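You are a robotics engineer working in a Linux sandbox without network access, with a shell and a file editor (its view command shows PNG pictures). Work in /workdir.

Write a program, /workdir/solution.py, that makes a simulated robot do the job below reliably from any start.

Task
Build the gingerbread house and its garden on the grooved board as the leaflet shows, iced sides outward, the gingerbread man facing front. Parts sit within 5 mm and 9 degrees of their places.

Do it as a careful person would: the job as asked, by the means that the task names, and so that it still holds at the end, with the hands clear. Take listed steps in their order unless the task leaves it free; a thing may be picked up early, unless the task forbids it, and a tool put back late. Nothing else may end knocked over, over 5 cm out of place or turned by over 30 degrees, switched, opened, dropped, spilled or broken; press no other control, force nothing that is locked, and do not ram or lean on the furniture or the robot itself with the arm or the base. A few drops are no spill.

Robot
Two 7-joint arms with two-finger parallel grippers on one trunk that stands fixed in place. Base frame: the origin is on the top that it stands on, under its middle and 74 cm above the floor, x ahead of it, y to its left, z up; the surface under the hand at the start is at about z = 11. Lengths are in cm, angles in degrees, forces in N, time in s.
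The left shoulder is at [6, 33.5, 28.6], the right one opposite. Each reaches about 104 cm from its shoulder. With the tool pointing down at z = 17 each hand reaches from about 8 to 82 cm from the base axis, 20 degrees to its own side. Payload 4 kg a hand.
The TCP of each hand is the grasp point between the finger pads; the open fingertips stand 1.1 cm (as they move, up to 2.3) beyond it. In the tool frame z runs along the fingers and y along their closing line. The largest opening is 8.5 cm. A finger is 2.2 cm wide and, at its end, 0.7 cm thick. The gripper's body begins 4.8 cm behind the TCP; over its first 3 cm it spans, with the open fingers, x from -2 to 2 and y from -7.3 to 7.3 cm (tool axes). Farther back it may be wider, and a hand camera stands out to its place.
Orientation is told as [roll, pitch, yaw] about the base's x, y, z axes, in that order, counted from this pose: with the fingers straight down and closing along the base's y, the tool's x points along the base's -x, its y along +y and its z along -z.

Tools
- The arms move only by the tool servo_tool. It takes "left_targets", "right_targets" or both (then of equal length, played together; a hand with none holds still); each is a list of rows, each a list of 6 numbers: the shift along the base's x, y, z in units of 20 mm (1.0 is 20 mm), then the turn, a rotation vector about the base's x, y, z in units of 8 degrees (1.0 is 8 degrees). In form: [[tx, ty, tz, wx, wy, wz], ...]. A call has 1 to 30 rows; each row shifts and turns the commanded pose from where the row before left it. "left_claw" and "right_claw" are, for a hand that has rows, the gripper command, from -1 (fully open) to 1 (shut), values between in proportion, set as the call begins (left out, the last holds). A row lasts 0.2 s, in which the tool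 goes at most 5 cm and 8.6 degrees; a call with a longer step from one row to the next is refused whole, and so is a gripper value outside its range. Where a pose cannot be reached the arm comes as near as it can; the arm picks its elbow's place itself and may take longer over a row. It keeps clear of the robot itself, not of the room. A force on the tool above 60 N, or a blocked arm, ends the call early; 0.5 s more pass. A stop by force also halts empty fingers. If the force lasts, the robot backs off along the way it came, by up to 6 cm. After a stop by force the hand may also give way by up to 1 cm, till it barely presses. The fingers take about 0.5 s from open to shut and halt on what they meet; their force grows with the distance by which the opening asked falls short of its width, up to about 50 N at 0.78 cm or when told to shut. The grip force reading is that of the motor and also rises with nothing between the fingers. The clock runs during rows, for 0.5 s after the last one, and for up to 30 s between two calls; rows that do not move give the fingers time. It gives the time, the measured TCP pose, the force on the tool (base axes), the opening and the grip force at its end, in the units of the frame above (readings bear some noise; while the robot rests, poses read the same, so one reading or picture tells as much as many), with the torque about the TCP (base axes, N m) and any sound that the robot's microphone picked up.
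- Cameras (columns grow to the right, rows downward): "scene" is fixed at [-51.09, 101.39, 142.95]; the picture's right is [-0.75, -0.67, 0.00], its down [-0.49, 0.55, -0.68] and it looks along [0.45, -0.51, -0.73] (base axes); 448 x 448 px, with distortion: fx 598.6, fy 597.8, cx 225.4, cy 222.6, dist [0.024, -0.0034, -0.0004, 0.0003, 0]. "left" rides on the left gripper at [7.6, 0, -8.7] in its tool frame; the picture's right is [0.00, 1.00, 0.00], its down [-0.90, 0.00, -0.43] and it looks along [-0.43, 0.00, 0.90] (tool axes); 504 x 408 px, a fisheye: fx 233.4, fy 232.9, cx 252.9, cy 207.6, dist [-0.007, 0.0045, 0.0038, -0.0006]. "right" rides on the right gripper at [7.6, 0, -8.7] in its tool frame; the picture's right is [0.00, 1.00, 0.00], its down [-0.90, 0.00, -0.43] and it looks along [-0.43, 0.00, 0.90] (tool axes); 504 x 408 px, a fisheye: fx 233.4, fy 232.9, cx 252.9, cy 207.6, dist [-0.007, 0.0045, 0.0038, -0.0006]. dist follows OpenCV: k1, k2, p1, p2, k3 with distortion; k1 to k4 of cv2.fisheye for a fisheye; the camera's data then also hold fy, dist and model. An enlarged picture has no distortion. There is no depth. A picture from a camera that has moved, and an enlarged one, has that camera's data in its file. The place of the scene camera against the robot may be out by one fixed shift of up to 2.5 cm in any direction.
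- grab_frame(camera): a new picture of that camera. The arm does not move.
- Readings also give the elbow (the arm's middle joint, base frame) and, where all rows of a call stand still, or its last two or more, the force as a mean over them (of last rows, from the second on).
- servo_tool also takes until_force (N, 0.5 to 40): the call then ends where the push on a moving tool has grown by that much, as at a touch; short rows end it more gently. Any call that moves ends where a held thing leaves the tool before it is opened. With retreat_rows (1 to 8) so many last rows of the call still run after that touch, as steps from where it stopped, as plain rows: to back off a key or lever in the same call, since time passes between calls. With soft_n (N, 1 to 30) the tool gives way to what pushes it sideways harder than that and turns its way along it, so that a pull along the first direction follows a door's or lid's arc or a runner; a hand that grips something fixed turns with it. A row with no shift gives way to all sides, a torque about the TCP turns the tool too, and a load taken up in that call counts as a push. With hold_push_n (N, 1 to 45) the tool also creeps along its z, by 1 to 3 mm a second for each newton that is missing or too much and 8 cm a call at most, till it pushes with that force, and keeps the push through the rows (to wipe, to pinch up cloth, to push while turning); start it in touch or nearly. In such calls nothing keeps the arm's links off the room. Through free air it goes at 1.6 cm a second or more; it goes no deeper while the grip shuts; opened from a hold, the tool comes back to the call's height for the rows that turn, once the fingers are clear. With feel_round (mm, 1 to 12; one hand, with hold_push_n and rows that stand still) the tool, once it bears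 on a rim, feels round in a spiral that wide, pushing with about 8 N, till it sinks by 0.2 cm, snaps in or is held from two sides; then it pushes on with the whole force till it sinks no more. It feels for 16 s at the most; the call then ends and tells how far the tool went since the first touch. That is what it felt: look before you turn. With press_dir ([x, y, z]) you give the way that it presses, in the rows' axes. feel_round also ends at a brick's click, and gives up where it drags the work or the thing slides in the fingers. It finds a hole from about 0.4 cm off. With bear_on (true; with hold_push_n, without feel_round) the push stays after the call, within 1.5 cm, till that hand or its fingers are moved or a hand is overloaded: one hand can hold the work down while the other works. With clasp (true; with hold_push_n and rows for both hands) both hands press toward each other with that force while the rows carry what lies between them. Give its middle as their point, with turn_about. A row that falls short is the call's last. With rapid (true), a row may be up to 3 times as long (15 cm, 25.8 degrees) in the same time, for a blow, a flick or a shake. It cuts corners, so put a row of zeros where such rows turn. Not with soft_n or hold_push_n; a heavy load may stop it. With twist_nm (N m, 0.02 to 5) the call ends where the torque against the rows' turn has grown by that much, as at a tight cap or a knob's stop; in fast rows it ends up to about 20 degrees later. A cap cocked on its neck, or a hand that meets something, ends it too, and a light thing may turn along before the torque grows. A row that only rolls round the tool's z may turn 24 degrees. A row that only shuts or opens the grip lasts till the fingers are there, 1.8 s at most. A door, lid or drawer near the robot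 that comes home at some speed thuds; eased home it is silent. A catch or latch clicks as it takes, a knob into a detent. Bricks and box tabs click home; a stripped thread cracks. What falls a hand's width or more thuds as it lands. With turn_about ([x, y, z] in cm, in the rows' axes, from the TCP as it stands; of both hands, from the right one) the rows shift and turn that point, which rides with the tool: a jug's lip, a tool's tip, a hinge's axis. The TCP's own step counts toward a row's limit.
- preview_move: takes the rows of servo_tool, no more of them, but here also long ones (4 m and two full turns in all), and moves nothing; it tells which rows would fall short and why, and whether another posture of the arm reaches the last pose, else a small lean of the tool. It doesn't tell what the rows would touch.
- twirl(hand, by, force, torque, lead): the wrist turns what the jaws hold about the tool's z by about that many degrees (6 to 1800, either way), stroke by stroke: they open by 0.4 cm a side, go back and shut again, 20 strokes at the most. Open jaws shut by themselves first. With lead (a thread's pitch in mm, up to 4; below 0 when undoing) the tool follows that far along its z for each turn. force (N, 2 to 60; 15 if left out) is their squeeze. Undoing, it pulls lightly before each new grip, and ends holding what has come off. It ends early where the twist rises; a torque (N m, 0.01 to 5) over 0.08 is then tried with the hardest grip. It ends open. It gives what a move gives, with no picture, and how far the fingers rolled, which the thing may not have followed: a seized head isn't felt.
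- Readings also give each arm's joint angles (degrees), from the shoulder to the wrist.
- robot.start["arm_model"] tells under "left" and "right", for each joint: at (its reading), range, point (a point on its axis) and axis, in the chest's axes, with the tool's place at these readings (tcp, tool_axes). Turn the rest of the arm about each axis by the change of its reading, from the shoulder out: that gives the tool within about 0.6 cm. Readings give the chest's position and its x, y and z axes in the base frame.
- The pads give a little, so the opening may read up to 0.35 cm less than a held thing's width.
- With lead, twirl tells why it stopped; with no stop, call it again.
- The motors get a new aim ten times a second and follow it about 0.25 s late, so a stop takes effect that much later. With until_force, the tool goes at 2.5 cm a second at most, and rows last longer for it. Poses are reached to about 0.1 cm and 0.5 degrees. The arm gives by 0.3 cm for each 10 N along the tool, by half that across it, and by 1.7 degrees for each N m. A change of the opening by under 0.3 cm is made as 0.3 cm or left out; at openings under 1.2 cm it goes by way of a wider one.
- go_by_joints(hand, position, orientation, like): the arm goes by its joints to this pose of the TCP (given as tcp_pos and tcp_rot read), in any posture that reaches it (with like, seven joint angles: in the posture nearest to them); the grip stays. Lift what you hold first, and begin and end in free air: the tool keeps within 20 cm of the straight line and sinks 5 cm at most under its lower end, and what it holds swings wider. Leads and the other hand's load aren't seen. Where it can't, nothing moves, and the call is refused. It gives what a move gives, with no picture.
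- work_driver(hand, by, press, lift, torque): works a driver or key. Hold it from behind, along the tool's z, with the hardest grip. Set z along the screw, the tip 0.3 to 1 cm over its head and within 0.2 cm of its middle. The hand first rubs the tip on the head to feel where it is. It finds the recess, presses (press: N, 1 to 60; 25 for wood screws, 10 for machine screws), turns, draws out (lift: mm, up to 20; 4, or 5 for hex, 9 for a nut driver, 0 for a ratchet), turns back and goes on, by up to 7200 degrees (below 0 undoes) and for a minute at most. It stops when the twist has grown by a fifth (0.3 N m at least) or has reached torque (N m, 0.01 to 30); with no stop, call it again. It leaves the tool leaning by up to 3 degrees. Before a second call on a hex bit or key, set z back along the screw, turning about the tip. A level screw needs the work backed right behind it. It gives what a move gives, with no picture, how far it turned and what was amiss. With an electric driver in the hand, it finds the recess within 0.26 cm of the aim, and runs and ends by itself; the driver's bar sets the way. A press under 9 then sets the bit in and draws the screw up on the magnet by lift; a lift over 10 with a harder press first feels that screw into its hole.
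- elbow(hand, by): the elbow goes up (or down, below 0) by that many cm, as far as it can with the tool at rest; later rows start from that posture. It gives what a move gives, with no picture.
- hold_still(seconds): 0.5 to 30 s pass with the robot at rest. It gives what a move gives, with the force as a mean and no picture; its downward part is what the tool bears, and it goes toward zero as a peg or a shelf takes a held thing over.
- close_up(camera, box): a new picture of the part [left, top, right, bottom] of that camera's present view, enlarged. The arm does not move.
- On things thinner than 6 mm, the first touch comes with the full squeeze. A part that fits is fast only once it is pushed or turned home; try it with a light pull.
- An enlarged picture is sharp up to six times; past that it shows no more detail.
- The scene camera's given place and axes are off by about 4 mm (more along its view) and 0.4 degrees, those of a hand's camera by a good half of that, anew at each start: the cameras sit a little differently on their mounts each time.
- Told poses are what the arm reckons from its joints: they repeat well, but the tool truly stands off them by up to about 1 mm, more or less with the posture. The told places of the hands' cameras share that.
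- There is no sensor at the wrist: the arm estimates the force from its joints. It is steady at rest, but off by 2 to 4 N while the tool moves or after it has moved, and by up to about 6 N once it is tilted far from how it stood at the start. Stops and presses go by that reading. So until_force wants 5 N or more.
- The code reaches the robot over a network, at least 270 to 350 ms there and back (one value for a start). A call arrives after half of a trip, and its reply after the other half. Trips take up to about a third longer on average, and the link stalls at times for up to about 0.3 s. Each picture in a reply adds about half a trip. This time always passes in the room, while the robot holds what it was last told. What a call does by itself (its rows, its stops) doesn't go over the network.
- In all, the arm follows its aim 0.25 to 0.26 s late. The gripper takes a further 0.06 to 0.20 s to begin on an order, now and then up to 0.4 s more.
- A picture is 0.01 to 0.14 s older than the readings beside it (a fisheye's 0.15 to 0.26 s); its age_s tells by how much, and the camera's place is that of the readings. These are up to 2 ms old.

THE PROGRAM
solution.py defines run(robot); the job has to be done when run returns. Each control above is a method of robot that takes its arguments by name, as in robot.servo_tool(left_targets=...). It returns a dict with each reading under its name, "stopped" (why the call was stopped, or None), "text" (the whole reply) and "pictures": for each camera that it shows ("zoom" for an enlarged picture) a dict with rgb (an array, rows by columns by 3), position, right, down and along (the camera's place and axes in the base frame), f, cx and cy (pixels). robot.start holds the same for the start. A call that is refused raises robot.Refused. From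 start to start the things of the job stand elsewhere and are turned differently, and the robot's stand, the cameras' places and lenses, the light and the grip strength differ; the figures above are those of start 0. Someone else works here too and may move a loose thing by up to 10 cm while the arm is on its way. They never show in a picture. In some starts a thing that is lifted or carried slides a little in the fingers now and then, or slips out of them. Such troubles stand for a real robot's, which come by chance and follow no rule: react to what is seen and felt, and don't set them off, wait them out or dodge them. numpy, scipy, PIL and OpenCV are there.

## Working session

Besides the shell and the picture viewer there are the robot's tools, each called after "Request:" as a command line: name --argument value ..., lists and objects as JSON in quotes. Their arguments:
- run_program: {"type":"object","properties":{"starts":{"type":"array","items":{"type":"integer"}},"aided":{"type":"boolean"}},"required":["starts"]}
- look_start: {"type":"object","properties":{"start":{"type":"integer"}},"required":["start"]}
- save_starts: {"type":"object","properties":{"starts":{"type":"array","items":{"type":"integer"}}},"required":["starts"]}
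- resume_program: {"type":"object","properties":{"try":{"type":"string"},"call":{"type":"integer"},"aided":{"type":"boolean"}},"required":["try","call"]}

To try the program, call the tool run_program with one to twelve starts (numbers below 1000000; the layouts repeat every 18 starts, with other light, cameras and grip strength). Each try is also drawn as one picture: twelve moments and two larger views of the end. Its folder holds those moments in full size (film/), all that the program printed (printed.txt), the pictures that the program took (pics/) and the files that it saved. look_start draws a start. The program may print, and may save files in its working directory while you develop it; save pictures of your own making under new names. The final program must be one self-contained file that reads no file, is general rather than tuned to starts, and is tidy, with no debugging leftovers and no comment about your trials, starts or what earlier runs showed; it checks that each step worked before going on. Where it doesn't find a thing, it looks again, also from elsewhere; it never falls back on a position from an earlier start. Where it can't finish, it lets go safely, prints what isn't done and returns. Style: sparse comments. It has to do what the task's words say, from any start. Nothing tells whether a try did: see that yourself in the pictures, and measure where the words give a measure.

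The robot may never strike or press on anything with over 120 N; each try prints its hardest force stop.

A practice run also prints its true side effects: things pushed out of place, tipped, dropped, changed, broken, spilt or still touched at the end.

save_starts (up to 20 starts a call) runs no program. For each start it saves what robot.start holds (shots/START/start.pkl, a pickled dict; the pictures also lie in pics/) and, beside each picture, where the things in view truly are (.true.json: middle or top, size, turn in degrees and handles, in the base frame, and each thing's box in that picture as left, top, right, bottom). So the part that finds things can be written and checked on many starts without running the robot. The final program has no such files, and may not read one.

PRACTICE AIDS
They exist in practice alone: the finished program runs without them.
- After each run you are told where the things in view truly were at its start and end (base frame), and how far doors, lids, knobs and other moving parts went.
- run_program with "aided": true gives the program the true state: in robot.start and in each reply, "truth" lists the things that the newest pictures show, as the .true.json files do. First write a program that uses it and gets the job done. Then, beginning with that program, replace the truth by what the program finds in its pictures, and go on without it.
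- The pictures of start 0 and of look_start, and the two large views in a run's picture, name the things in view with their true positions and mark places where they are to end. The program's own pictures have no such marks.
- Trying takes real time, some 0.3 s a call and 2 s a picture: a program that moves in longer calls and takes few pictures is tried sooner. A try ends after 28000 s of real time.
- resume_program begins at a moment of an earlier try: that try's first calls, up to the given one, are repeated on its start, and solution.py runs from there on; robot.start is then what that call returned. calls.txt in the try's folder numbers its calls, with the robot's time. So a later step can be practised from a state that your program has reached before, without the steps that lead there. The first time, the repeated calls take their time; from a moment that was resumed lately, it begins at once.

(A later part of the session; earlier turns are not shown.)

View /workdir/dev/a.png

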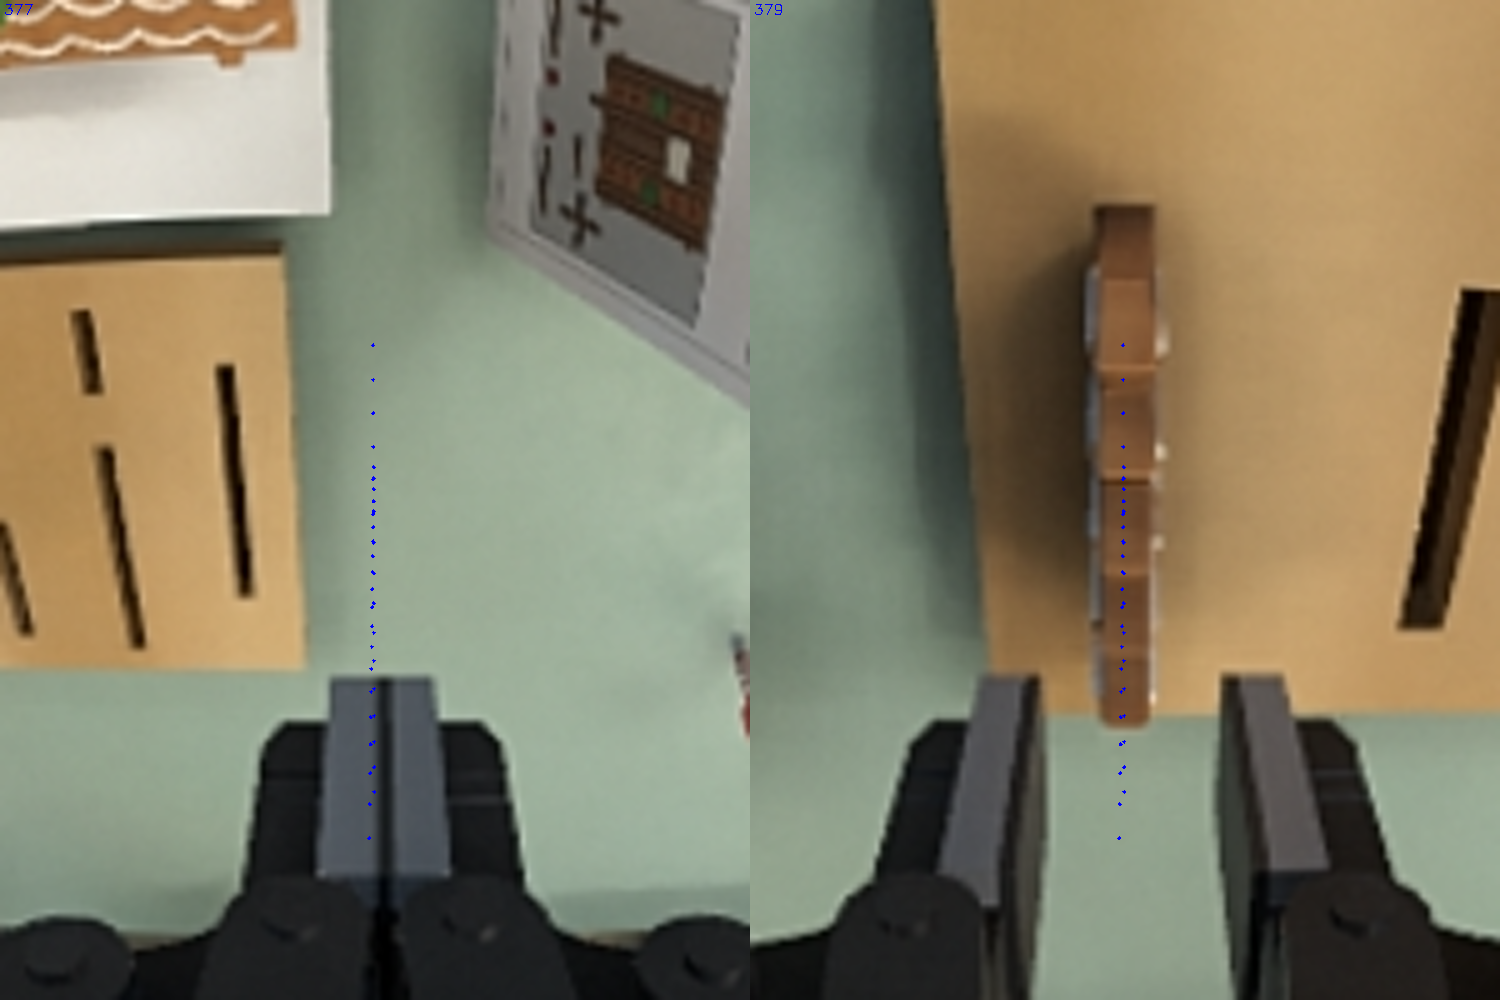

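```bash
cd /workdir; ls; wc -l src/*; cat src/m0_geom.py src/m1_shapes.py
```

```text
__pycache__
dev
pics
runs
shots
solution.py
src
start0
  124 src/m0_geom.py
  228 src/m1_shapes.py
  205 src/m2_vision.py
  183 src/m3_arm.py
  128 src/m4_scene.py
  407 src/m5_plan.py
  431 src/m6_job.py
 1706 total
"""Builds the gingerbread house and its garden. Lengths are in cm, poses are 4x4 matrices."""
import itertools
from collections import Counter, namedtuple
from contextlib import suppress
from functools import cache, cached_property

import cv2
import numpy as np
from scipy.optimize import least_squares
from scipy.spatial.transform import Rotation

HANDS = ("left", "right")
OTHER = {"left": "right", "right": "left"}
SIDE = {"left": 1.0, "right": -1.0}


class Trouble(Exception):
    """A step did not work."""


class Impasse(Trouble):
    """Trying the step again would not help."""


# ---------------------------------------------------------------- geometry

def rodrigues(vector):
    return cv2.Rodrigues(np.asarray(vector, float))[0]


def rotvec(matrix):
    sine = np.array([matrix[2, 1] - matrix[1, 2], matrix[0, 2] - matrix[2, 0], matrix[1, 0] - matrix[0, 1]]) / 2
    size, cosine = np.linalg.norm(sine), (np.trace(matrix[:3, :3]) - 1) / 2
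    if cosine < -0.99:
        return Rotation.from_matrix(matrix[:3, :3]).as_rotvec()
    return sine * np.arctan2(size, cosine) / max(size, 1e-15)


def frame(rotation, position):
    pose = np.eye(4)
    pose[:3, :3], pose[:3, 3] = rotation, position
    return pose


def shift(x=0.0, y=0.0, z=0.0):
    return frame(np.eye(3), (x, y, z))


def turn(axis, degrees):
    return frame(rodrigues(np.eye(3)["xyz".index(axis)] * np.radians(degrees)), 0.0)


def nudge(six):
    return frame(rodrigues(six[3:]), six[:3])


def inverse(pose):
    return frame(pose[:3, :3].T, -pose[:3, :3].T @ pose[:3, 3])


def carry(pose, points):
    return np.asarray(points, float) @ pose[:3, :3].T + pose[:3, 3]


def difference(a, b):
    """Shift and turn from pose a to pose b, in a's axes."""
    step = inverse(a) @ b
    return np.r_[step[:3, 3], rotvec(step)]


def stride(a, b):
    """Shift and turn from pose a to pose b, in the base's axes."""
    return np.r_[b[:3, 3] - a[:3, 3], rotvec(b[:3, :3] @ a[:3, :3].T)]


def close(a, b, distance, degrees=2.0):
    step = stride(a, b)
    return np.linalg.norm(step[:3]) < distance and np.degrees(np.linalg.norm(step[3:])) < degrees


def blend(a, b, fraction):
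    step = stride(a, b) * fraction
    return frame(rodrigues(step[3:]) @ a[:3, :3], a[:3, 3] + step[:3])


def lifted(pose, z):
    return shift(z=max(0.0, z - pose[2, 3])) @ pose


def unit(vectors):
    return vectors / (np.linalg.norm(vectors, axis=-1, keepdims=True) + 1e-12)


def heading(pose):
    return np.degrees(np.arctan2(pose[1, 0], pose[0, 0]))


def level(pose, z=0.0):
    return shift(pose[0, 3], pose[1, 3], z) @ turn("z", heading(pose))


def wrap(degrees):
    return (degrees + 180.0) % 360.0 - 180.0


def rectangle(x0, x1, y0, y1):
    return [(x0, y0), (x1, y0), (x1, y1), (x0, y1)]


def circle(radius, x=0.0, y=0.0, corners=20):
    angles = np.arange(corners) * 2 * np.pi / corners
    return np.c_[x + radius * np.cos(angles), y + radius * np.sin(angles)]


def mirrored(half):
    return list(half) + [(-x, y) for x, y in reversed(half) if x]


def spread(a, b, spacing, inset=0.0):
    length = np.linalg.norm(b - a)
    inset = min(inset, 0.45 * length)
    count = max(1, round((length - 2 * inset) / spacing))
    along = inset + (np.arange(count) + 0.5) / count * (length - 2 * inset)
    return a + along[:, None] * (b - a) / length


# ---------------------------------------------------------------- shapes

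FLAT, UPRIGHT, SIDEWAYS = np.eye(4), turn("x", 90), turn("z", 90) @ turn("x", 90)


def prism(ring, low, high, place):
    """The two ends, the side normals and the axis of a prism."""
    ring = np.array(ring, float)
    if cv2.contourArea(np.float32(ring), True) < 0:
        ring = ring[::-1]
    lower, upper = (carry(place, np.c_[ring, np.full(len(ring), z)]) for z in (low, high))
    return lower, upper, unit(np.cross(np.roll(lower, -1, 0) - lower, place[:3, 2])), place[:3, 2]


def edges(prisms):
    for lower, upper, sides, axis in prisms:
        for i in range(len(lower)):
            yield lower[i - 1], lower[i], sides[i - 1], -axis
            yield upper[i - 1], upper[i], sides[i - 1], axis
            if np.cross(sides[i - 1], sides[i]) @ axis > 0:
                yield lower[i], upper[i], sides[i - 1], sides[i]


def faces(prisms):
    """Polygons that cover the prisms, with sides short enough to bend in a fisheye."""
    for lower, upper, _, _ in prisms:
        for ring in (lower, upper, *np.stack([lower, np.roll(lower, -1, 0), np.roll(upper, -1, 0), upper], 1)):
            yield np.concatenate([np.linspace(a, b, 1 + int(np.linalg.norm(b - a) / 2.5), endpoint=False)
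                                  for a, b in zip(ring, np.roll(ring, -1, 0))])


class Shape:
    """A solid made of prisms, each given as (ring, low, high, placement). The first one has the colour."""

    def __init__(self, parts, colour=None):
        self.parts, self.colour = parts, colour
        self.prisms = [prism(*part) for part in parts]
        self.corners = np.concatenate([np.r_[lower, upper] for lower, upper, _, _ in self.prisms])
        self.middle = (self.corners.min(0) + self.corners.max(0)) / 2
        self.radius = np.linalg.norm(self.corners - self.middle, axis=1).max()
        self.marks = self.corners

    def miss(self, a, b):
        """How far the solid's points are apart at most between two poses."""
        return np.linalg.norm(carry(a, self.marks) - carry(b, self.marks), axis=1).max()

    @cached_property
    def faces(self):
        return list(faces(self.prisms))

    @property
    def cover(self):
        """The faces that can hide its own outline."""
        return self.faces

    @cached_property
    def cloud(self):
        points = np.concatenate([self.corners] + [spread(a, b, 0.7) for a, b, _, _ in edges(self.prisms)])
        return points[np.unique(np.round(points / 0.25), axis=0, return_index=True)[1]]

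    @cached_property
    def planes(self):
        hulls = [prism(cv2.convexHull(np.float32(ring))[:, 0], *rest) for ring, *rest in self.parts]
        normals = [np.r_[sides, [-axis, axis]] for _, _, sides, axis in hulls]
        anchors = np.concatenate([np.r_[lower, lower[:1], upper[:1]] for lower, upper, _, _ in hulls])
        starts = np.cumsum([0] + [len(n) for n in normals[:-1]])
        normals = np.concatenate(normals)
        return normals.T, (normals * anchors).sum(1), starts

    def gap(self, points):
        """A lower bound of the points' distance from the convex hulls of the prisms."""
        normals, offsets, starts = self.planes
        near = points[((points > self.corners.min(0) - 2) & (points < self.corners.max(0) + 2)).all(1)]
        return np.maximum.reduceat(near @ normals - offsets, starts, axis=1).min(initial=2.0)

    @cached_property
    def samples(self):
        return np.array([np.r_[p, unit(b - a), first, second] for a, b, first, second in edges(self.prisms[:1])
                         for p in spread(a, b, 0.25, 0.15)])

    def outline(self, eye):
        """Points, directions and outward normals of the edges that are in silhouette from eye."""
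        points, along, first, second = np.split(self.samples, 4, axis=1)
        sight = eye - points
        keep = ((first * sight).sum(1) > 0) != ((second * sight).sum(1) > 0)
        return points[keep], along[keep], (first + second)[keep]


class Slab(Shape):
    """A flat block, known by the rims of its top and of the holes in it."""
    cover = ()

    def __init__(self, ring, height, colour, holes=(), islands=()):
        super().__init__([(ring, 0.0, height, FLAT)], colour)
        rims = []
        for rings, sign, spacing in (([ring], 1, 0.4), (islands, 1, 0.35), (holes, -1, 0.3)):
            for _, top, sides, _ in (prism(each, 0.0, height, FLAT) for each in rings):
                for a, b, side in zip(top, np.roll(top, -1, 0), sides):
                    rims += [np.r_[p, unit(b - a), sign * side] for p in spread(a, b, spacing, 0.2)]
        self.rims = np.array(rims)

    def outline(self, eye):
        return np.split(self.rims, 3, axis=1)


class Post(Shape):
    """A stick with red bands and a red head, which is given as (radius, height) pairs."""

    def __init__(self, stem, bands, head):
        widest = max(head)[0]
        super().__init__([(circle(0.9 * widest, corners=10), head[1][1], head[-2][1], FLAT),
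                          (circle(stem, corners=8), 0.0, head[-1][1], FLAT)], "red")
        self.stem, self.bands, self.marks = stem, bands, np.outer([0.0, head[-1][1]], [0.0, 0.0, 1.0])
        self.head = np.concatenate([np.c_[circle(r, corners=36), np.full(36, z)] for r, z in head])

    @cached_property
    def cover(self):
        return list(faces(self.prisms[:1]))

    def outline(self, eye):
        up, sight = np.array([0.0, 0.0, 1.0]), unit(eye - self.head.mean(0))
        side = unit(np.cross(up, sight))
        near = np.cross(side, up)
        rows = [np.r_[self.head[np.argmax(self.head @ outward)], np.cross(outward, sight), outward]
                for outward in circle(1.0) @ [side, np.cross(sight, side)]]
        for (low, high), sign in itertools.product(self.bands, (-1, 1)):
            rows += [np.r_[sign * self.stem * side + z * up, up, sign * side] for z in np.linspace(low, high, 5)[1:4]]
            rows.append(np.r_[self.stem * near + (high if sign > 0 else low) * up, side, sign * up])
        return np.split(np.array(rows), 3, axis=1)


THICK, GROOVE, TOP, SEAT = 0.7, 0.76, 1.8, 0.6
WIDEST, TIP = 8.5, 2.35


def plate(half_outline):
    """x runs along a plate and z up from its foot; its iced side looks toward -y."""
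    return Shape([(mirrored(half_outline), -THICK / 2, THICK / 2, UPRIGHT)], "biscuit")


def slot(x, y, length, width=GROOVE):
    return rectangle(x - length / 2, x + length / 2, y - width / 2, y + width / 2)


def box(x0, x1, y0, y1, z0, z1):
    return rectangle(x0, x1, y0, y1), z0, z1, FLAT


def rod(radius, low, high):
    return circle(radius, corners=12), low, high, FLAT


BOARD = Slab(
    slot(0, 0, 29, 25), TOP, "white",
    holes=[slot(0, 4.5, 11.06, 12.04), slot(-2.2, -3.39, GROOVE, 2.86), slot(4.2, -6.0, 3.46)]
    + [ring for s in (-1, 1)
       for ring in (slot(s * 10.6, -4.8, 3.06), slot(s * 8.5, -10.8, 7.26), circle(0.5, s * 2.7, -10.8, 10))],
    islands=[slot(0, 4.5, 9.54, 10.52)])
RACK = Shape([box(-9.95, 9.95, -17.45, 2.45, 0.0, 1.6)], "biscuit")
LEAFLET = Shape([([(0.0, 0.0), (18.5, 0.0), (18.5, 26.8), (17.6, 26.8)], -21.2, 21.2, SIDEWAYS)])
MAST = Shape([rod(5.1, 0.0, 6.0), box(-10.0, 7.5, -3.2, 3.2, 6.0, 13.0), rod(2.5, 13.0, 60.0)])
COLUMN = Shape([rod(5.5, 0.0, 6.0), rod(5.25, 6.0, 19.0), rod(5.7, 19.0, 22.5), rod(7.2, 22.5, 34.0)])
SURROUNDINGS = Shape([box(-40.0, 40.0, -72.0, -62.0, 0.0, 70.0)])
UPPER_ARM = Shape([rod(5.5, 0.0, 42.0)])

TIERS = [(3.1, 0.0), (1.68, 2.37), (2.49, 2.37), (1.27, 4.57), (1.9, 4.57)]
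EAVES = [(5.5, 0.0), (5.5, 5.07), (7.03, 6.05), (7.75, 6.93), (7.32, 7.35), (6.85, 6.82), (0.0, 12.55)]
SHAPES = {
    "wall": plate([(5.25, 0.0), (5.25, 7.42)]),
    "plain gable": plate(EAVES),
    "doorway gable": plate([(0.0, 5.48), (0.68, 5.48), (1.38, 4.74), (1.38, 0.0)] + EAVES),
    "door": plate([(1.4, 0.0), (1.4, 4.45), (0.7, 5.3)]),
    "lower tree": plate([(1.5, 0.0), (1.5, 1.3)] + [(x, z + 1.3) for x, z in TIERS]
                        + [(0.75, 7.8), (0.39, 7.6), (0.39, 4.87)]),
    "upper tree": plate([(0.39, 3.53), (0.39, 0.33), (0.62, 0.0)] + TIERS + [(0.0, 8.05)]),
    "fence": plate([(3.6, 0.0), (3.6, 3.3), (2.88, 4.2), (2.16, 3.3), (1.44, 4.2), (0.72, 3.3), (0.0, 4.2)]),
    "man": plate([(1.7, 0.0), (1.7, 1.25), (1.05, 3.8), (2.0, 3.9), (2.3, 4.4), (2.0, 4.9), (0.6, 5.2),
                  (1.0, 5.7), (1.0, 6.45), (0.5, 7.0)]),
    "roof": Shape([box(-4.35, 4.35, -7.5, 7.5, 0.0, THICK), rod(1.05, THICK, 2.3)], "biscuit"),
    "chimney": Shape([(mirrored([(0.0, 1.4), (1.7, 0.0), (1.9, 0.0), (1.9, 4.05)]), -1.3, 1.3, UPRIGHT),
                      box(-2.0, 2.0, -1.4, 1.4, 4.05, 4.5)], "biscuit"),
    "post": Post(0.45, [(1.4, 1.8), (2.2, 2.6), (3.0, 3.4)],
                 [(0.5, 4.0), (0.75, 4.4), (0.84, 4.8), (0.84, 5.4), (0.75, 5.8), (0.55, 6.15), (0.25, 6.3)]),
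}
TOPS = {
    "rack": Slab(slot(0, -7.5, 19.9, 19.9), 1.6, "biscuit"),
    "leaflet": Slab(slot(0, 8.5, 42.0, 17.0), 0.2, "red"),
    "roof": Slab(slot(0, 0, 8.7, 15.0), THICK, "biscuit"),
    "chimney": Slab(slot(0, 0, 4.0, 2.8), 4.5, "white"),
    "post": Slab(circle(0.85, corners=12), 5.2, "red"),
}


def drawn_back(opening):
    """How far the fingertips are drawn back from where they are when shut."""
    return 1.2 * (opening / WIDEST) ** 2.7


@cache
def gripper(opening, whole=True):
    """The hand in the tool frame; without whole, only what its own camera sees of it."""
    half, back = opening / 2, drawn_back(opening)
    parts = [(mirrored([(1.6, -5.0), (4.3, -8.3), (4.3, -10.0)]), -1.85, 1.85, SIDEWAYS)]
    for side in (-1, 1):
        knuckle = [(half + 0.2, 1.45), (half + 1.5, 1.45), (half + 3.3, 2.1), (half + 3.7, 2.7), (half + 0.2, 3.3)]
        links = [(half + 3.7, 2.7 + back), (6.5 + 0.25 * half, 6.4 + 0.65 * half),
                 (6.2 + 0.2 * half, 7.3 + 0.6 * half), (3.0, 6.0 + 0.6 * half), (half + 0.2, 3.3 + back)]
        for ring, lift, width in ((rectangle(half, half + 0.7, -TIP, 1.5), back, 1.1),
                                  (rectangle(half, half + 1.4, -1.7, 2.0), back, 0.8),
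                                  (knuckle, back, 1.45), (links, 0.0, 1.85)):
            parts.append(([(side * y, -h - lift) for y, h in ring], -width, width, SIDEWAYS))
    if whole:
        parts += [rod(4.1, -31.0, -10.0), box(3.5, 9.9, -1.5, 1.5, -12.5, -8.4),
                  box(-5.7, -3.0, -1.6, 1.6, -12.5, -8.3), box(3.0, 8.2, -4.6, 4.6, -18.0, -13.2)]
    return Shape(parts)


def clearance(shape, pose, others):
    """The least gap between a shape and others, which are (shape, pose) pairs; 2 cm counts as free."""
    least, middle = 2.0, carry(pose, shape.middle)
    for other, place in others:
        if np.linalg.norm(carry(place, other.middle) - middle) < shape.radius + other.radius + least:
            relative = inverse(pose) @ place
            least = min(least, shape.gap(carry(relative, other.cloud)),
                        other.gap(carry(inverse(relative), shape.cloud)))
    return least
```

```bash
cd /workdir; cat src/m2_vision.py src/m3_arm.py
```

```text
# ---------------------------------------------------------------- vision

MOUNT = shift(7.57, 0.0, -8.73) @ turn("y", -25.49) @ turn("z", 90)

COLOURS = {
    "white": lambda r, g, b: np.minimum(np.minimum(r, g), b),
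    "biscuit": lambda r, g, b: (2 * r - g - b) / (r + g + b + 0.12),
    "red": lambda r, g, b: (r - 2 * g + b) / (r + g + b + 0.12),
}


class View:
    """A picture with its lens and the place of its camera."""

    def __init__(self, picture, mount=MOUNT):
        axes = np.transpose([picture[key] for key in ("right", "down", "along")])
        self.tool = frame(Rotation.from_matrix(axes).as_matrix(), picture["position"]) @ inverse(MOUNT)
        self.pose = self.tool @ mount
        self.rgb = np.float32(picture["rgb"]) / 255
        self.size = np.array(self.rgb.shape[1::-1])
        self.focal = np.array([picture["f"], picture.get("fy", picture["f"])])
        self.centre = np.array([picture["cx"], picture["cy"]]) - 0.5
        self.fisheye = picture["dist"] if picture.get("model") == "fisheye" else None
        self.rim = np.full(self.rgb.shape[:2], self.fisheye is not None, np.uint8)
        cv2.circle(self.rim, self.centre.astype(int).tolist(), self.size[0] // 2 - 8, 0, -1)
        self.hidden, self.own, self.layers = self.rim, [], {}

    def project(self, points):
        local = (points - self.pose[:3, 3]) @ self.pose[:3, :3]
        if self.fisheye is None:
            return local[..., :2] / np.maximum(local[..., 2:], 0.5) * self.focal + self.centre
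        radius = np.linalg.norm(local[..., :2], axis=-1, keepdims=True) + 1e-9
        angle = np.arctan2(radius, local[..., 2:])
        bent = angle * np.polyval([*self.fisheye[::-1], 1.0], np.minimum(angle, 1.3) ** 2)
        return local[..., :2] / radius * bent * self.focal + self.centre

    def scale(self, points):
        """Pixels to the centimetre at the points."""
        return self.focal[0] / np.linalg.norm(points - self.pose[:3, 3], axis=-1)

    def layer(self, colour):
        if colour not in self.layers:
            self.layers[colour] = COLOURS[colour](*cv2.split(cv2.GaussianBlur(self.rgb, (0, 0), 0.8)))
        return self.layers[colour]

    def paint(self, polygons, pose, depth=np.inf):
        mask = np.zeros_like(self.rim)
        points = carry(pose, np.concatenate(polygons))
        sight = points - self.pose[:3, 3]
        ahead = (sight @ self.pose[:3, 2] > 1.0) & (np.linalg.norm(sight, axis=1) < depth)
        pixels = np.round(np.clip(self.project(points), -4000, 4000) * 8).astype(np.int32)
        ends = np.cumsum([len(polygon) for polygon in polygons])
        for first, last in zip([0, *ends], ends):
            if ahead[first:last].any():
                cv2.fillPoly(mask, [pixels[first:last][ahead[first:last]]], 1, shift=3)
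        return mask

    def hide(self, solids, margin=3, part=None):
        """Leaves out the robot and the solids, which are (shape, pose) pairs, from now on.

        What lies behind the part stays in, unless it has the part's colour.
        """
        mask = self.rim.copy()
        for shape, pose in [*self.own, *solids]:
            depth = np.inf
            if part and shape.colour != part.shape.colour:
                depth = np.linalg.norm(carry(part.pose, part.shape.corners) - self.pose[:3, 3], axis=1).max() + 0.5
            mask |= self.paint(shape.faces, pose, depth)
        self.hidden = cv2.dilate(mask, np.ones((2 * margin + 1, 2 * margin + 1), np.uint8))
        return self

    def free(self, pixels):
        x, y = np.round(np.clip(pixels, 0, self.size - 1)).astype(int).T
        return ((pixels > 3) & (pixels < self.size - 4)).all(-1) & (self.hidden[y, x] == 0).T


def sample(image, pixels):
    pixels = np.float32(pixels)
    return cv2.remap(image, pixels[..., 0], pixels[..., 1], cv2.INTER_LINEAR, borderMode=cv2.BORDER_REPLICATE)


def visible_outline(view, shape, pose, floor=-1.0):
    """Outline points above the floor, in the shape's frame, that the view can show, with pixels and normals."""
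    points, along, outward = shape.outline(carry(inverse(pose), view.pose[:3, 3]))
    pixels = view.project(carry(pose, points))
    tangent = unit(view.project(carry(pose, points + 0.01 * along)) - pixels)
    normal = np.c_[-tangent[:, 1], tangent[:, 0]]
    normal *= np.sign(((view.project(carry(pose, points + 0.01 * outward)) - pixels) * normal).sum(1))[:, None]
    keep = view.free(pixels) & (points[:, 2] > floor)
    if keep.any() and shape.cover:
        keep &= sample(view.paint(shape.cover, pose), (pixels + 2.5 * normal)[None])[0] == 0
    return points[keep], pixels[keep], normal[keep]


def edge_offsets(image, pixels, normal, reach):
    """How far along each normal the image falls most steeply, and by how much."""
    steps = np.arange(-np.ceil(reach) - 2, np.ceil(reach) + 2.1, 0.5)
    profile = sample(image, pixels[:, None] + steps[None, :, None] * normal[:, None])
    fall, steps = profile[:, :-6] - profile[:, 6:], steps[3:-3]
    best = np.argmax(fall * np.exp(-0.35 * (steps / reach) ** 2), axis=1)
    rows, inner = np.arange(len(best)), np.clip(best, 1, len(steps) - 2)
    before, peak, after = (fall[rows, inner + k] for k in (-1, 0, 1))
    fraction = np.clip(0.5 * (before - after) / np.minimum(before - 2 * peak + after, -1e-6), -1.5, 1.5)
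    return steps[inner] + 0.5 * fraction, np.where(best == inner, peak, 0.0)


Fit = namedtuple("Fit", "pose expected found share covariance")


def fit(shape, pose, views, doubt, reaches, axes=np.eye(4), prior=None, floor=-1.0):
    """Fits the shape's outline to the views' edges, which are sought within each of the reaches in turn.

    doubt is that of the prior pose, in cm and degrees along the axes, which are a pose in the shape's frame.
    Blur makes edges swell, so each view's swell is fitted too.
    """
    def moved(six):
        return pose @ axes @ nudge(six) @ inverse(axes)

    prior = pose if prior is None else prior
    stiffness = 1.0 / np.r_[doubt[:3], np.radians(doubt[3:]), np.full(len(views), 0.3)]
    swell = np.zeros(len(views))
    for reach in reaches:
        matches = []
        for index, view in enumerate(views):
            points, pixels, normal = visible_outline(view, shape, pose, floor)
            if len(points):
                width = max(2.0, reach * view.scale(carry(pose, shape.middle)))
                offset, contrast = edge_offsets(view.layer(shape.colour), pixels, normal, width)
                weight = np.clip((contrast - 0.04) / 0.1, 0.0, 1.0)
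                matches.append((index, points, normal, (pixels * normal).sum(1) + offset, weight, width))
        for _ in range(4):
            rows, errors = [np.diag(stiffness)], [-stiffness * np.r_[difference(prior @ axes, pose @ axes), swell]]
            probes = [pose] + [moved(1e-4 * axis) for axis in np.eye(6)]
            expected = found = 0
            for index, points, normal, goal, weight, width in matches:
                values = (views[index].project(np.array([carry(probe, points) for probe in probes])) * normal).sum(2)
                error = goal - values[0] - swell[index]
                trust = np.sqrt(weight) / (1 + (error / max(0.8, 0.3 * width)) ** 2) / 1.5
                slopes = np.c_[(values[1:] - values[0]).T / 1e-4, np.eye(len(views))[[index] * len(points)]]
                rows.append(slopes * trust[:, None])
                errors.append(error * trust)
                expected += len(points)
                found += int(((np.abs(error) < max(1.2, 0.6 * width)) & (weight > 0.3)).sum())
            system = np.vstack(rows)
            covariance = np.linalg.inv(system.T @ system)
            step = covariance @ system.T @ np.concatenate(errors)
            pose, swell = moved(step[:6]), swell + step[6:]
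    return Fit(pose, expected, found, found / max(expected, 1), covariance[:6, :6])


def search(slab, views, region, yaws, count=1, cell=0.4):
    """The best level poses for the slab's top in a region (x0, x1, y0, y1), as (contrast, pose) pairs."""
    border = np.ceil(slab.radius + np.abs(slab.middle[:2]).max())
    xs, ys = (np.arange(low - border, high + border, cell) for low, high in np.reshape(region, (2, 2)))
    grid = np.stack(np.meshgrid(xs, ys, slab.rims[0, 2], indexing="ij"), -1)[:, :, 0]
    total, weight = np.zeros((2, *grid.shape[:2]), np.float32)
    for view in views:
        pixels = view.project(grid)
        share = view.free(pixels) * view.scale(grid) ** 2
        total += share * sample(view.layer(slab.colour), pixels)
        weight += share
    seen = np.float32(weight > 0)
    image = total / np.maximum(weight, 1e-6)
    half = int(border / cell)
    scores = []
    for yaw in yaws:
        means = []
        for depth in (-0.55, 0.45):
            cells = np.round(carry(turn("z", yaw), slab.rims[:, :3] + depth * slab.rims[:, 6:]) / cell).astype(int)
            kernel = np.zeros((2 * half + 1, 2 * half + 1), np.float32)
            np.add.at(kernel, (cells[:, 0] + half, cells[:, 1] + half), 1 / len(cells))
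            means.append([cv2.filter2D(layer, -1, kernel)[half:-half, half:-half] for layer in (image, seen)])
        (inside, inner), (outside, outer) = means
        contrast = inside / np.maximum(inner, 1e-3) - outside / np.maximum(outer, 1e-3)
        scores.append(contrast * np.clip(2 * np.minimum(inner, outer) - 0.6, 0.0, 1.0))
    best, which = np.max(scores, axis=0), np.argmax(scores, axis=0)
    found = []
    for _ in range(count):
        i, j = np.unravel_index(np.argmax(best), best.shape)
        found.append((best[i, j], shift(xs[i + half], ys[j + half]) @ turn("z", yaws[which[i, j]])))
        cv2.circle(best, (int(j), int(i)), int(0.7 * slab.radius / cell), -1.0, -1)
    return found


def calibrate(views, board):
    """The cameras' true mounts and the board's pose, from each hand's views of the board."""
    sightings = []
    for index, hand in enumerate(HANDS):
        for view in views[hand]:
            seen = fit(BOARD, board, [view], [1, 1, 1, 1, 1, 2], [1.0, 0.6, 0.4, 0.25, 0.2])
            if seen.found > 100 and seen.share > 0.6:
                noise = seen.covariance + np.diag(np.repeat([0.04, 0.0015], 3) ** 2)
                weights = np.linalg.inv(np.linalg.cholesky(noise))
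                sightings.append((index, view.tool, inverse(view.pose) @ seen.pose, weights))
    doubt = np.r_[np.tile(np.repeat([0.2, 0.005], 3), 2), 2.0, 2.0, 0.03, 0.0007, 0.0007, 0.1]

    def errors(x):
        *mounts, place = (base @ nudge(six) for base, six in zip((MOUNT, MOUNT, board), x.reshape(3, 6)))
        return np.concatenate([weights @ difference(place, tool @ mounts[index] @ seen)
                               for index, tool, seen, weights in sightings] + [x / doubt])

    solution = least_squares(errors, np.zeros(18), x_scale=doubt).x.reshape(3, 6)
    return {hand: MOUNT @ nudge(six) for hand, six in zip(HANDS, solution)}, level(board @ nudge(solution[2]))


# ---------------------------------------------------------------- arms

DOWN = turn("y", 180)
BALL_RADII = np.array([5.0, 7.5, 7.5, 6.0] + [6.0] * 7)


def hand_at(position, yaw, lean=0.0):
    """A tool pose with the fingers down, then leaned so that its camera looks farther out."""
    return shift(*position) @ turn("z", yaw) @ turn("y", -lean) @ DOWN


def paced(keys, pace=1.0):
    """Poses a row apart along the keys, easing in and out."""
    steps = [stride(a, b) for a, b in zip(keys, keys[1:])]
    lengths = [max(np.linalg.norm(s[:3]) / 4.6, np.degrees(np.linalg.norm(s[3:])) / 8.0, 1e-6) for s in steps]
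    marks = np.r_[0.0, np.cumsum(lengths)] / pace
    shares = np.ones(int(np.ceil(marks[-1] + 0.999)))
    shares[[0, -1]] = 0.5
    places = np.interp(np.cumsum(shares) / shares.sum() * marks[-1], marks, np.arange(len(keys)))
    starts = np.minimum(places.astype(int), len(keys) - 2)
    return [blend(keys[i], keys[i + 1], place - i) for i, place in zip(starts, places)]


class Arm:
    """The kinematics of one arm, with joint angles in degrees."""

    def __init__(self, hand, start):
        model = start["arm_model"][hand]
        chest = frame(np.transpose(start["chest axes"]), start["chest position"])
        self.side, self.at, self.limits = SIDE[hand], np.array(model["at"]), np.array(model["range"])
        self.points = carry(chest, model["point"])
        self.axes = unit(np.array(model["axis"]) @ chest[:3, :3].T)
        self.tool = chest @ frame(Rotation.from_matrix(np.transpose(model["tool_axes"])).as_matrix(), model["tcp"])
        self.shoulder = self.points[1]
        self.links = np.linalg.norm(np.diff([*self.points[1::2], self.tool[:3, 3]], axis=0), axis=1)

    def forward(self, joints):
        motion, points, axes = np.eye(4), np.empty((7, 3)), np.empty((7, 3))
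        for i, angle in enumerate(np.radians(joints - self.at)):
            points[i], axes[i] = carry(motion, self.points[i]), motion[:3, :3] @ self.axes[i]
            rotation = rodrigues(self.axes[i] * angle)
            motion = motion @ frame(rotation, self.points[i] - rotation @ self.points[i])
        return motion @ self.tool, points, axes

    def posture(self, tool):
        """Roughly the joint angles that reach the pose with the elbow at its highest."""
        upper, fore, hand = self.links
        x, y, z = tool[:3, 3] - hand * tool[:3, 2] - self.shoulder
        bend = np.arccos(np.clip((x * x + y * y + z * z - upper ** 2 - fore ** 2) / (2 * upper * fore), -1, 1))
        swing = np.arctan2(y, x)
        pitch = np.arctan2(np.hypot(x, y), z) - np.arctan2(fore * np.sin(bend), upper + fore * np.cos(bend))
        wrist = (rodrigues([0, 0, swing]) @ rodrigues([0, pitch + bend, 0])).T @ tool[:3, :3] * [-1, -1, 1]
        roll, flex = np.arctan2(wrist[1, 2], wrist[0, 2]), np.arccos(np.clip(wrist[2, 2], -1, 1))
        twist = np.arctan2(wrist[2, 1], -wrist[2, 0])
        return np.degrees([-self.side * swing, pitch, 0.0, bend, self.side * roll, flex, self.side * twist])

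    def slack(self, joints):
        """Degrees to the nearest joint limit, stretched elbow or straight wrist."""
        limits = np.minimum(joints - self.limits[:, 0], self.limits[:, 1] - joints).min()
        return min(limits, joints[3] - 15.0, abs(joints[5]) - 8.0)

    def toward(self, joints, goal):
        """The least change of the joints that reaches the goal, as the servo makes it."""
        for _ in range(2):
            tool, points, axes = self.forward(joints)
            jacobian = np.vstack([np.cross(axes, tool[:3, 3] - points).T, axes.T])
            joints = joints + np.degrees(np.linalg.lstsq(jacobian, stride(tool, goal), rcond=None)[0])
        return joints

    def follow(self, joints, poses, slack):
        """The postures along the poses, or None if the arm can't get through them with so much slack."""
        trail, least = [joints], min(slack, self.slack(joints) - 0.5)
        for goal in poses:
            trail.append(self.toward(trail[-1], goal))
            if self.slack(trail[-1]) < least or np.abs(trail[-1] - trail[-2]).max() > 35.0:
                return None
        return trail

    def sweep(self, joints, goal):
        """Poses from a posture to the goal that go round the arm's own base, folded in, and unwind the wrist."""
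        start, end = self.forward(joints)[0], self.toward(self.posture(goal), goal)
        poses = []
        for fraction in np.linspace(0.0, 1.0, 13)[1:-1]:
            shares = np.full(7, fraction)
            shares[1::2] += np.sign(end[3] - joints[3]) * fraction * (1.0 - fraction)
            poses.append(self.forward(joints + shares * (end - joints))[0])
            poses[-1][2, 3] = start[2, 3] + shares[1] * (goal[2, 3] - start[2, 3])
        return poses + [goal]

    def links_in_view(self, joints):
        points = self.forward(joints)[1]
        along = unit(points[3] - points[1])
        across = unit(np.cross(along, [1.0, 0.0, 0.01]))
        upper_arm = frame(np.c_[across, np.cross(along, across), along], points[1])
        return [(COLUMN, shift(*self.points[0, :2])), (UPPER_ARM, upper_arm)]

    def balls(self, joints):
        """Centres of the balls that cover the hand, the forearm and the upper arm."""
        tool, points, _ = self.forward(joints)
        hand = carry(tool, [(0, 0, -1), (0, 0, -8), (4, 0, -14), (0, 0, -23)])
        return np.r_[hand, np.linspace(points[5], points[3], 4), np.linspace(points[3], points[1], 5)[1:-1]]


class Rig:
    """The robot, moved by poses. aims holds the poses that the hands were last told."""

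    def __init__(self, robot):
        self.robot = robot
        self.arms = {hand: Arm(hand, robot.start) for hand in HANDS}
        self.lenses = {hand: View(robot.start["pictures"][hand]) for hand in HANDS}
        self.mounts = dict.fromkeys(HANDS, MOUNT)
        self.read(robot.start)
        self.aims = dict(self.tools)

    def read(self, reply):
        self.stopped = reply["stopped"]
        self.joints, self.opening, self.squeeze, self.force = (
            {hand: np.array(reply[f"{hand}_{key}"]) for hand in HANDS}
            for key in ("joint angles", "opening", "gripper_force", "wrist_force"))
        self.tools = {
            hand: frame(Rotation.from_euler("xyz", reply[f"{hand}_tcp_rot"], degrees=True).as_matrix(),
                        reply[f"{hand}_tcp_pos"]) @ DOWN for hand in HANDS}

    def call(self, control, **arguments):
        try:
            self.read(getattr(self.robot, control)(**arguments))
        except self.robot.Refused as refusal:
            raise Trouble(f"a move was refused: {refusal}") from refusal

    def at(self, hand, goal):
        return close(self.tools[hand], goal, 0.5)

    def move(self, paths, openings=None, rest=0, **options):
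        """Plays the hands' poses together, a row each, and then rests for so many rows."""
        openings = openings or {}
        count = max(map(len, paths.values()), default=0) + rest
        rows = {}
        for hand in {*paths, *openings}:
            poses = [self.aims[hand], *paths.get(hand, [])]
            poses += poses[-1:] * (count + 1 - len(poses))
            rows[hand] = np.array([stride(a, b) for a, b in zip(poses, poses[1:])]) / np.repeat([2, np.radians(8)], 3)
        options.update({f"{hand}_claw": float(1 - 2 * min(gap, WIDEST) / WIDEST) for hand, gap in openings.items()})
        for chunk in np.array_split(np.arange(count), -(-count // 30)):
            self.call("servo_tool", **{f"{hand}_targets": rows[hand][chunk].round(5).tolist() for hand in rows},
                      **options)
            options = {key: value for key, value in options.items() if not key.endswith("claw")}
            if self.stopped:
                self.aims.update({hand: self.tools[hand] for hand in rows})
                return
        for hand, path in paths.items():
            if path:
                self.aims[hand] = blend(path[-1], self.tools[hand], 0.2 if self.at(hand, path[-1]) else 1.0)

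    def jump(self, hand, tool):
        """Goes to the pose by the joints, which also brings the elbow back to the top."""
        angles = Rotation.from_matrix((tool @ DOWN)[:3, :3]).as_euler("xyz", degrees=True)
        self.call("go_by_joints", hand=hand, position=tool[:3, 3].tolist(), orientation=angles.tolist(),
                  like=self.arms[hand].posture(tool).tolist())
        self.aims[hand] = self.tools[hand]

    def look(self, hand, points=None):
        """A picture of the hand's camera, enlarged to the points if they are given."""
        if points is None:
            picture = self.robot.grab_frame(camera=hand)["pictures"][hand]
        else:
            lens = self.lenses[hand]
            lens.pose = self.tools[hand] @ self.mounts[hand]
            pixels = lens.project(points)
            half = np.clip(np.ptp(pixels, axis=0).max() / 2 + 12, 42, 170)
            middle = np.clip((pixels.min(0) + pixels.max(0)) / 2, half, lens.size - half)
            window = np.r_[middle - half, middle + half].astype(int).tolist()
            picture = self.robot.close_up(camera=hand, box=window)["pictures"]["zoom"]
        view = View(picture, self.mounts[hand])
        self.tools[hand] = view.tool
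        view.own = self.body(hand)
        return view.hide([])

    def body(self, camera):
        """The solids of the robot that can come into that hand's pictures."""
        hands = [(gripper(round(float(self.opening[hand]), 1), hand != camera), self.tools[hand]) for hand in HANDS]
        return hands + [link for hand in HANDS for link in self.arms[hand].links_in_view(self.joints[hand])]
```

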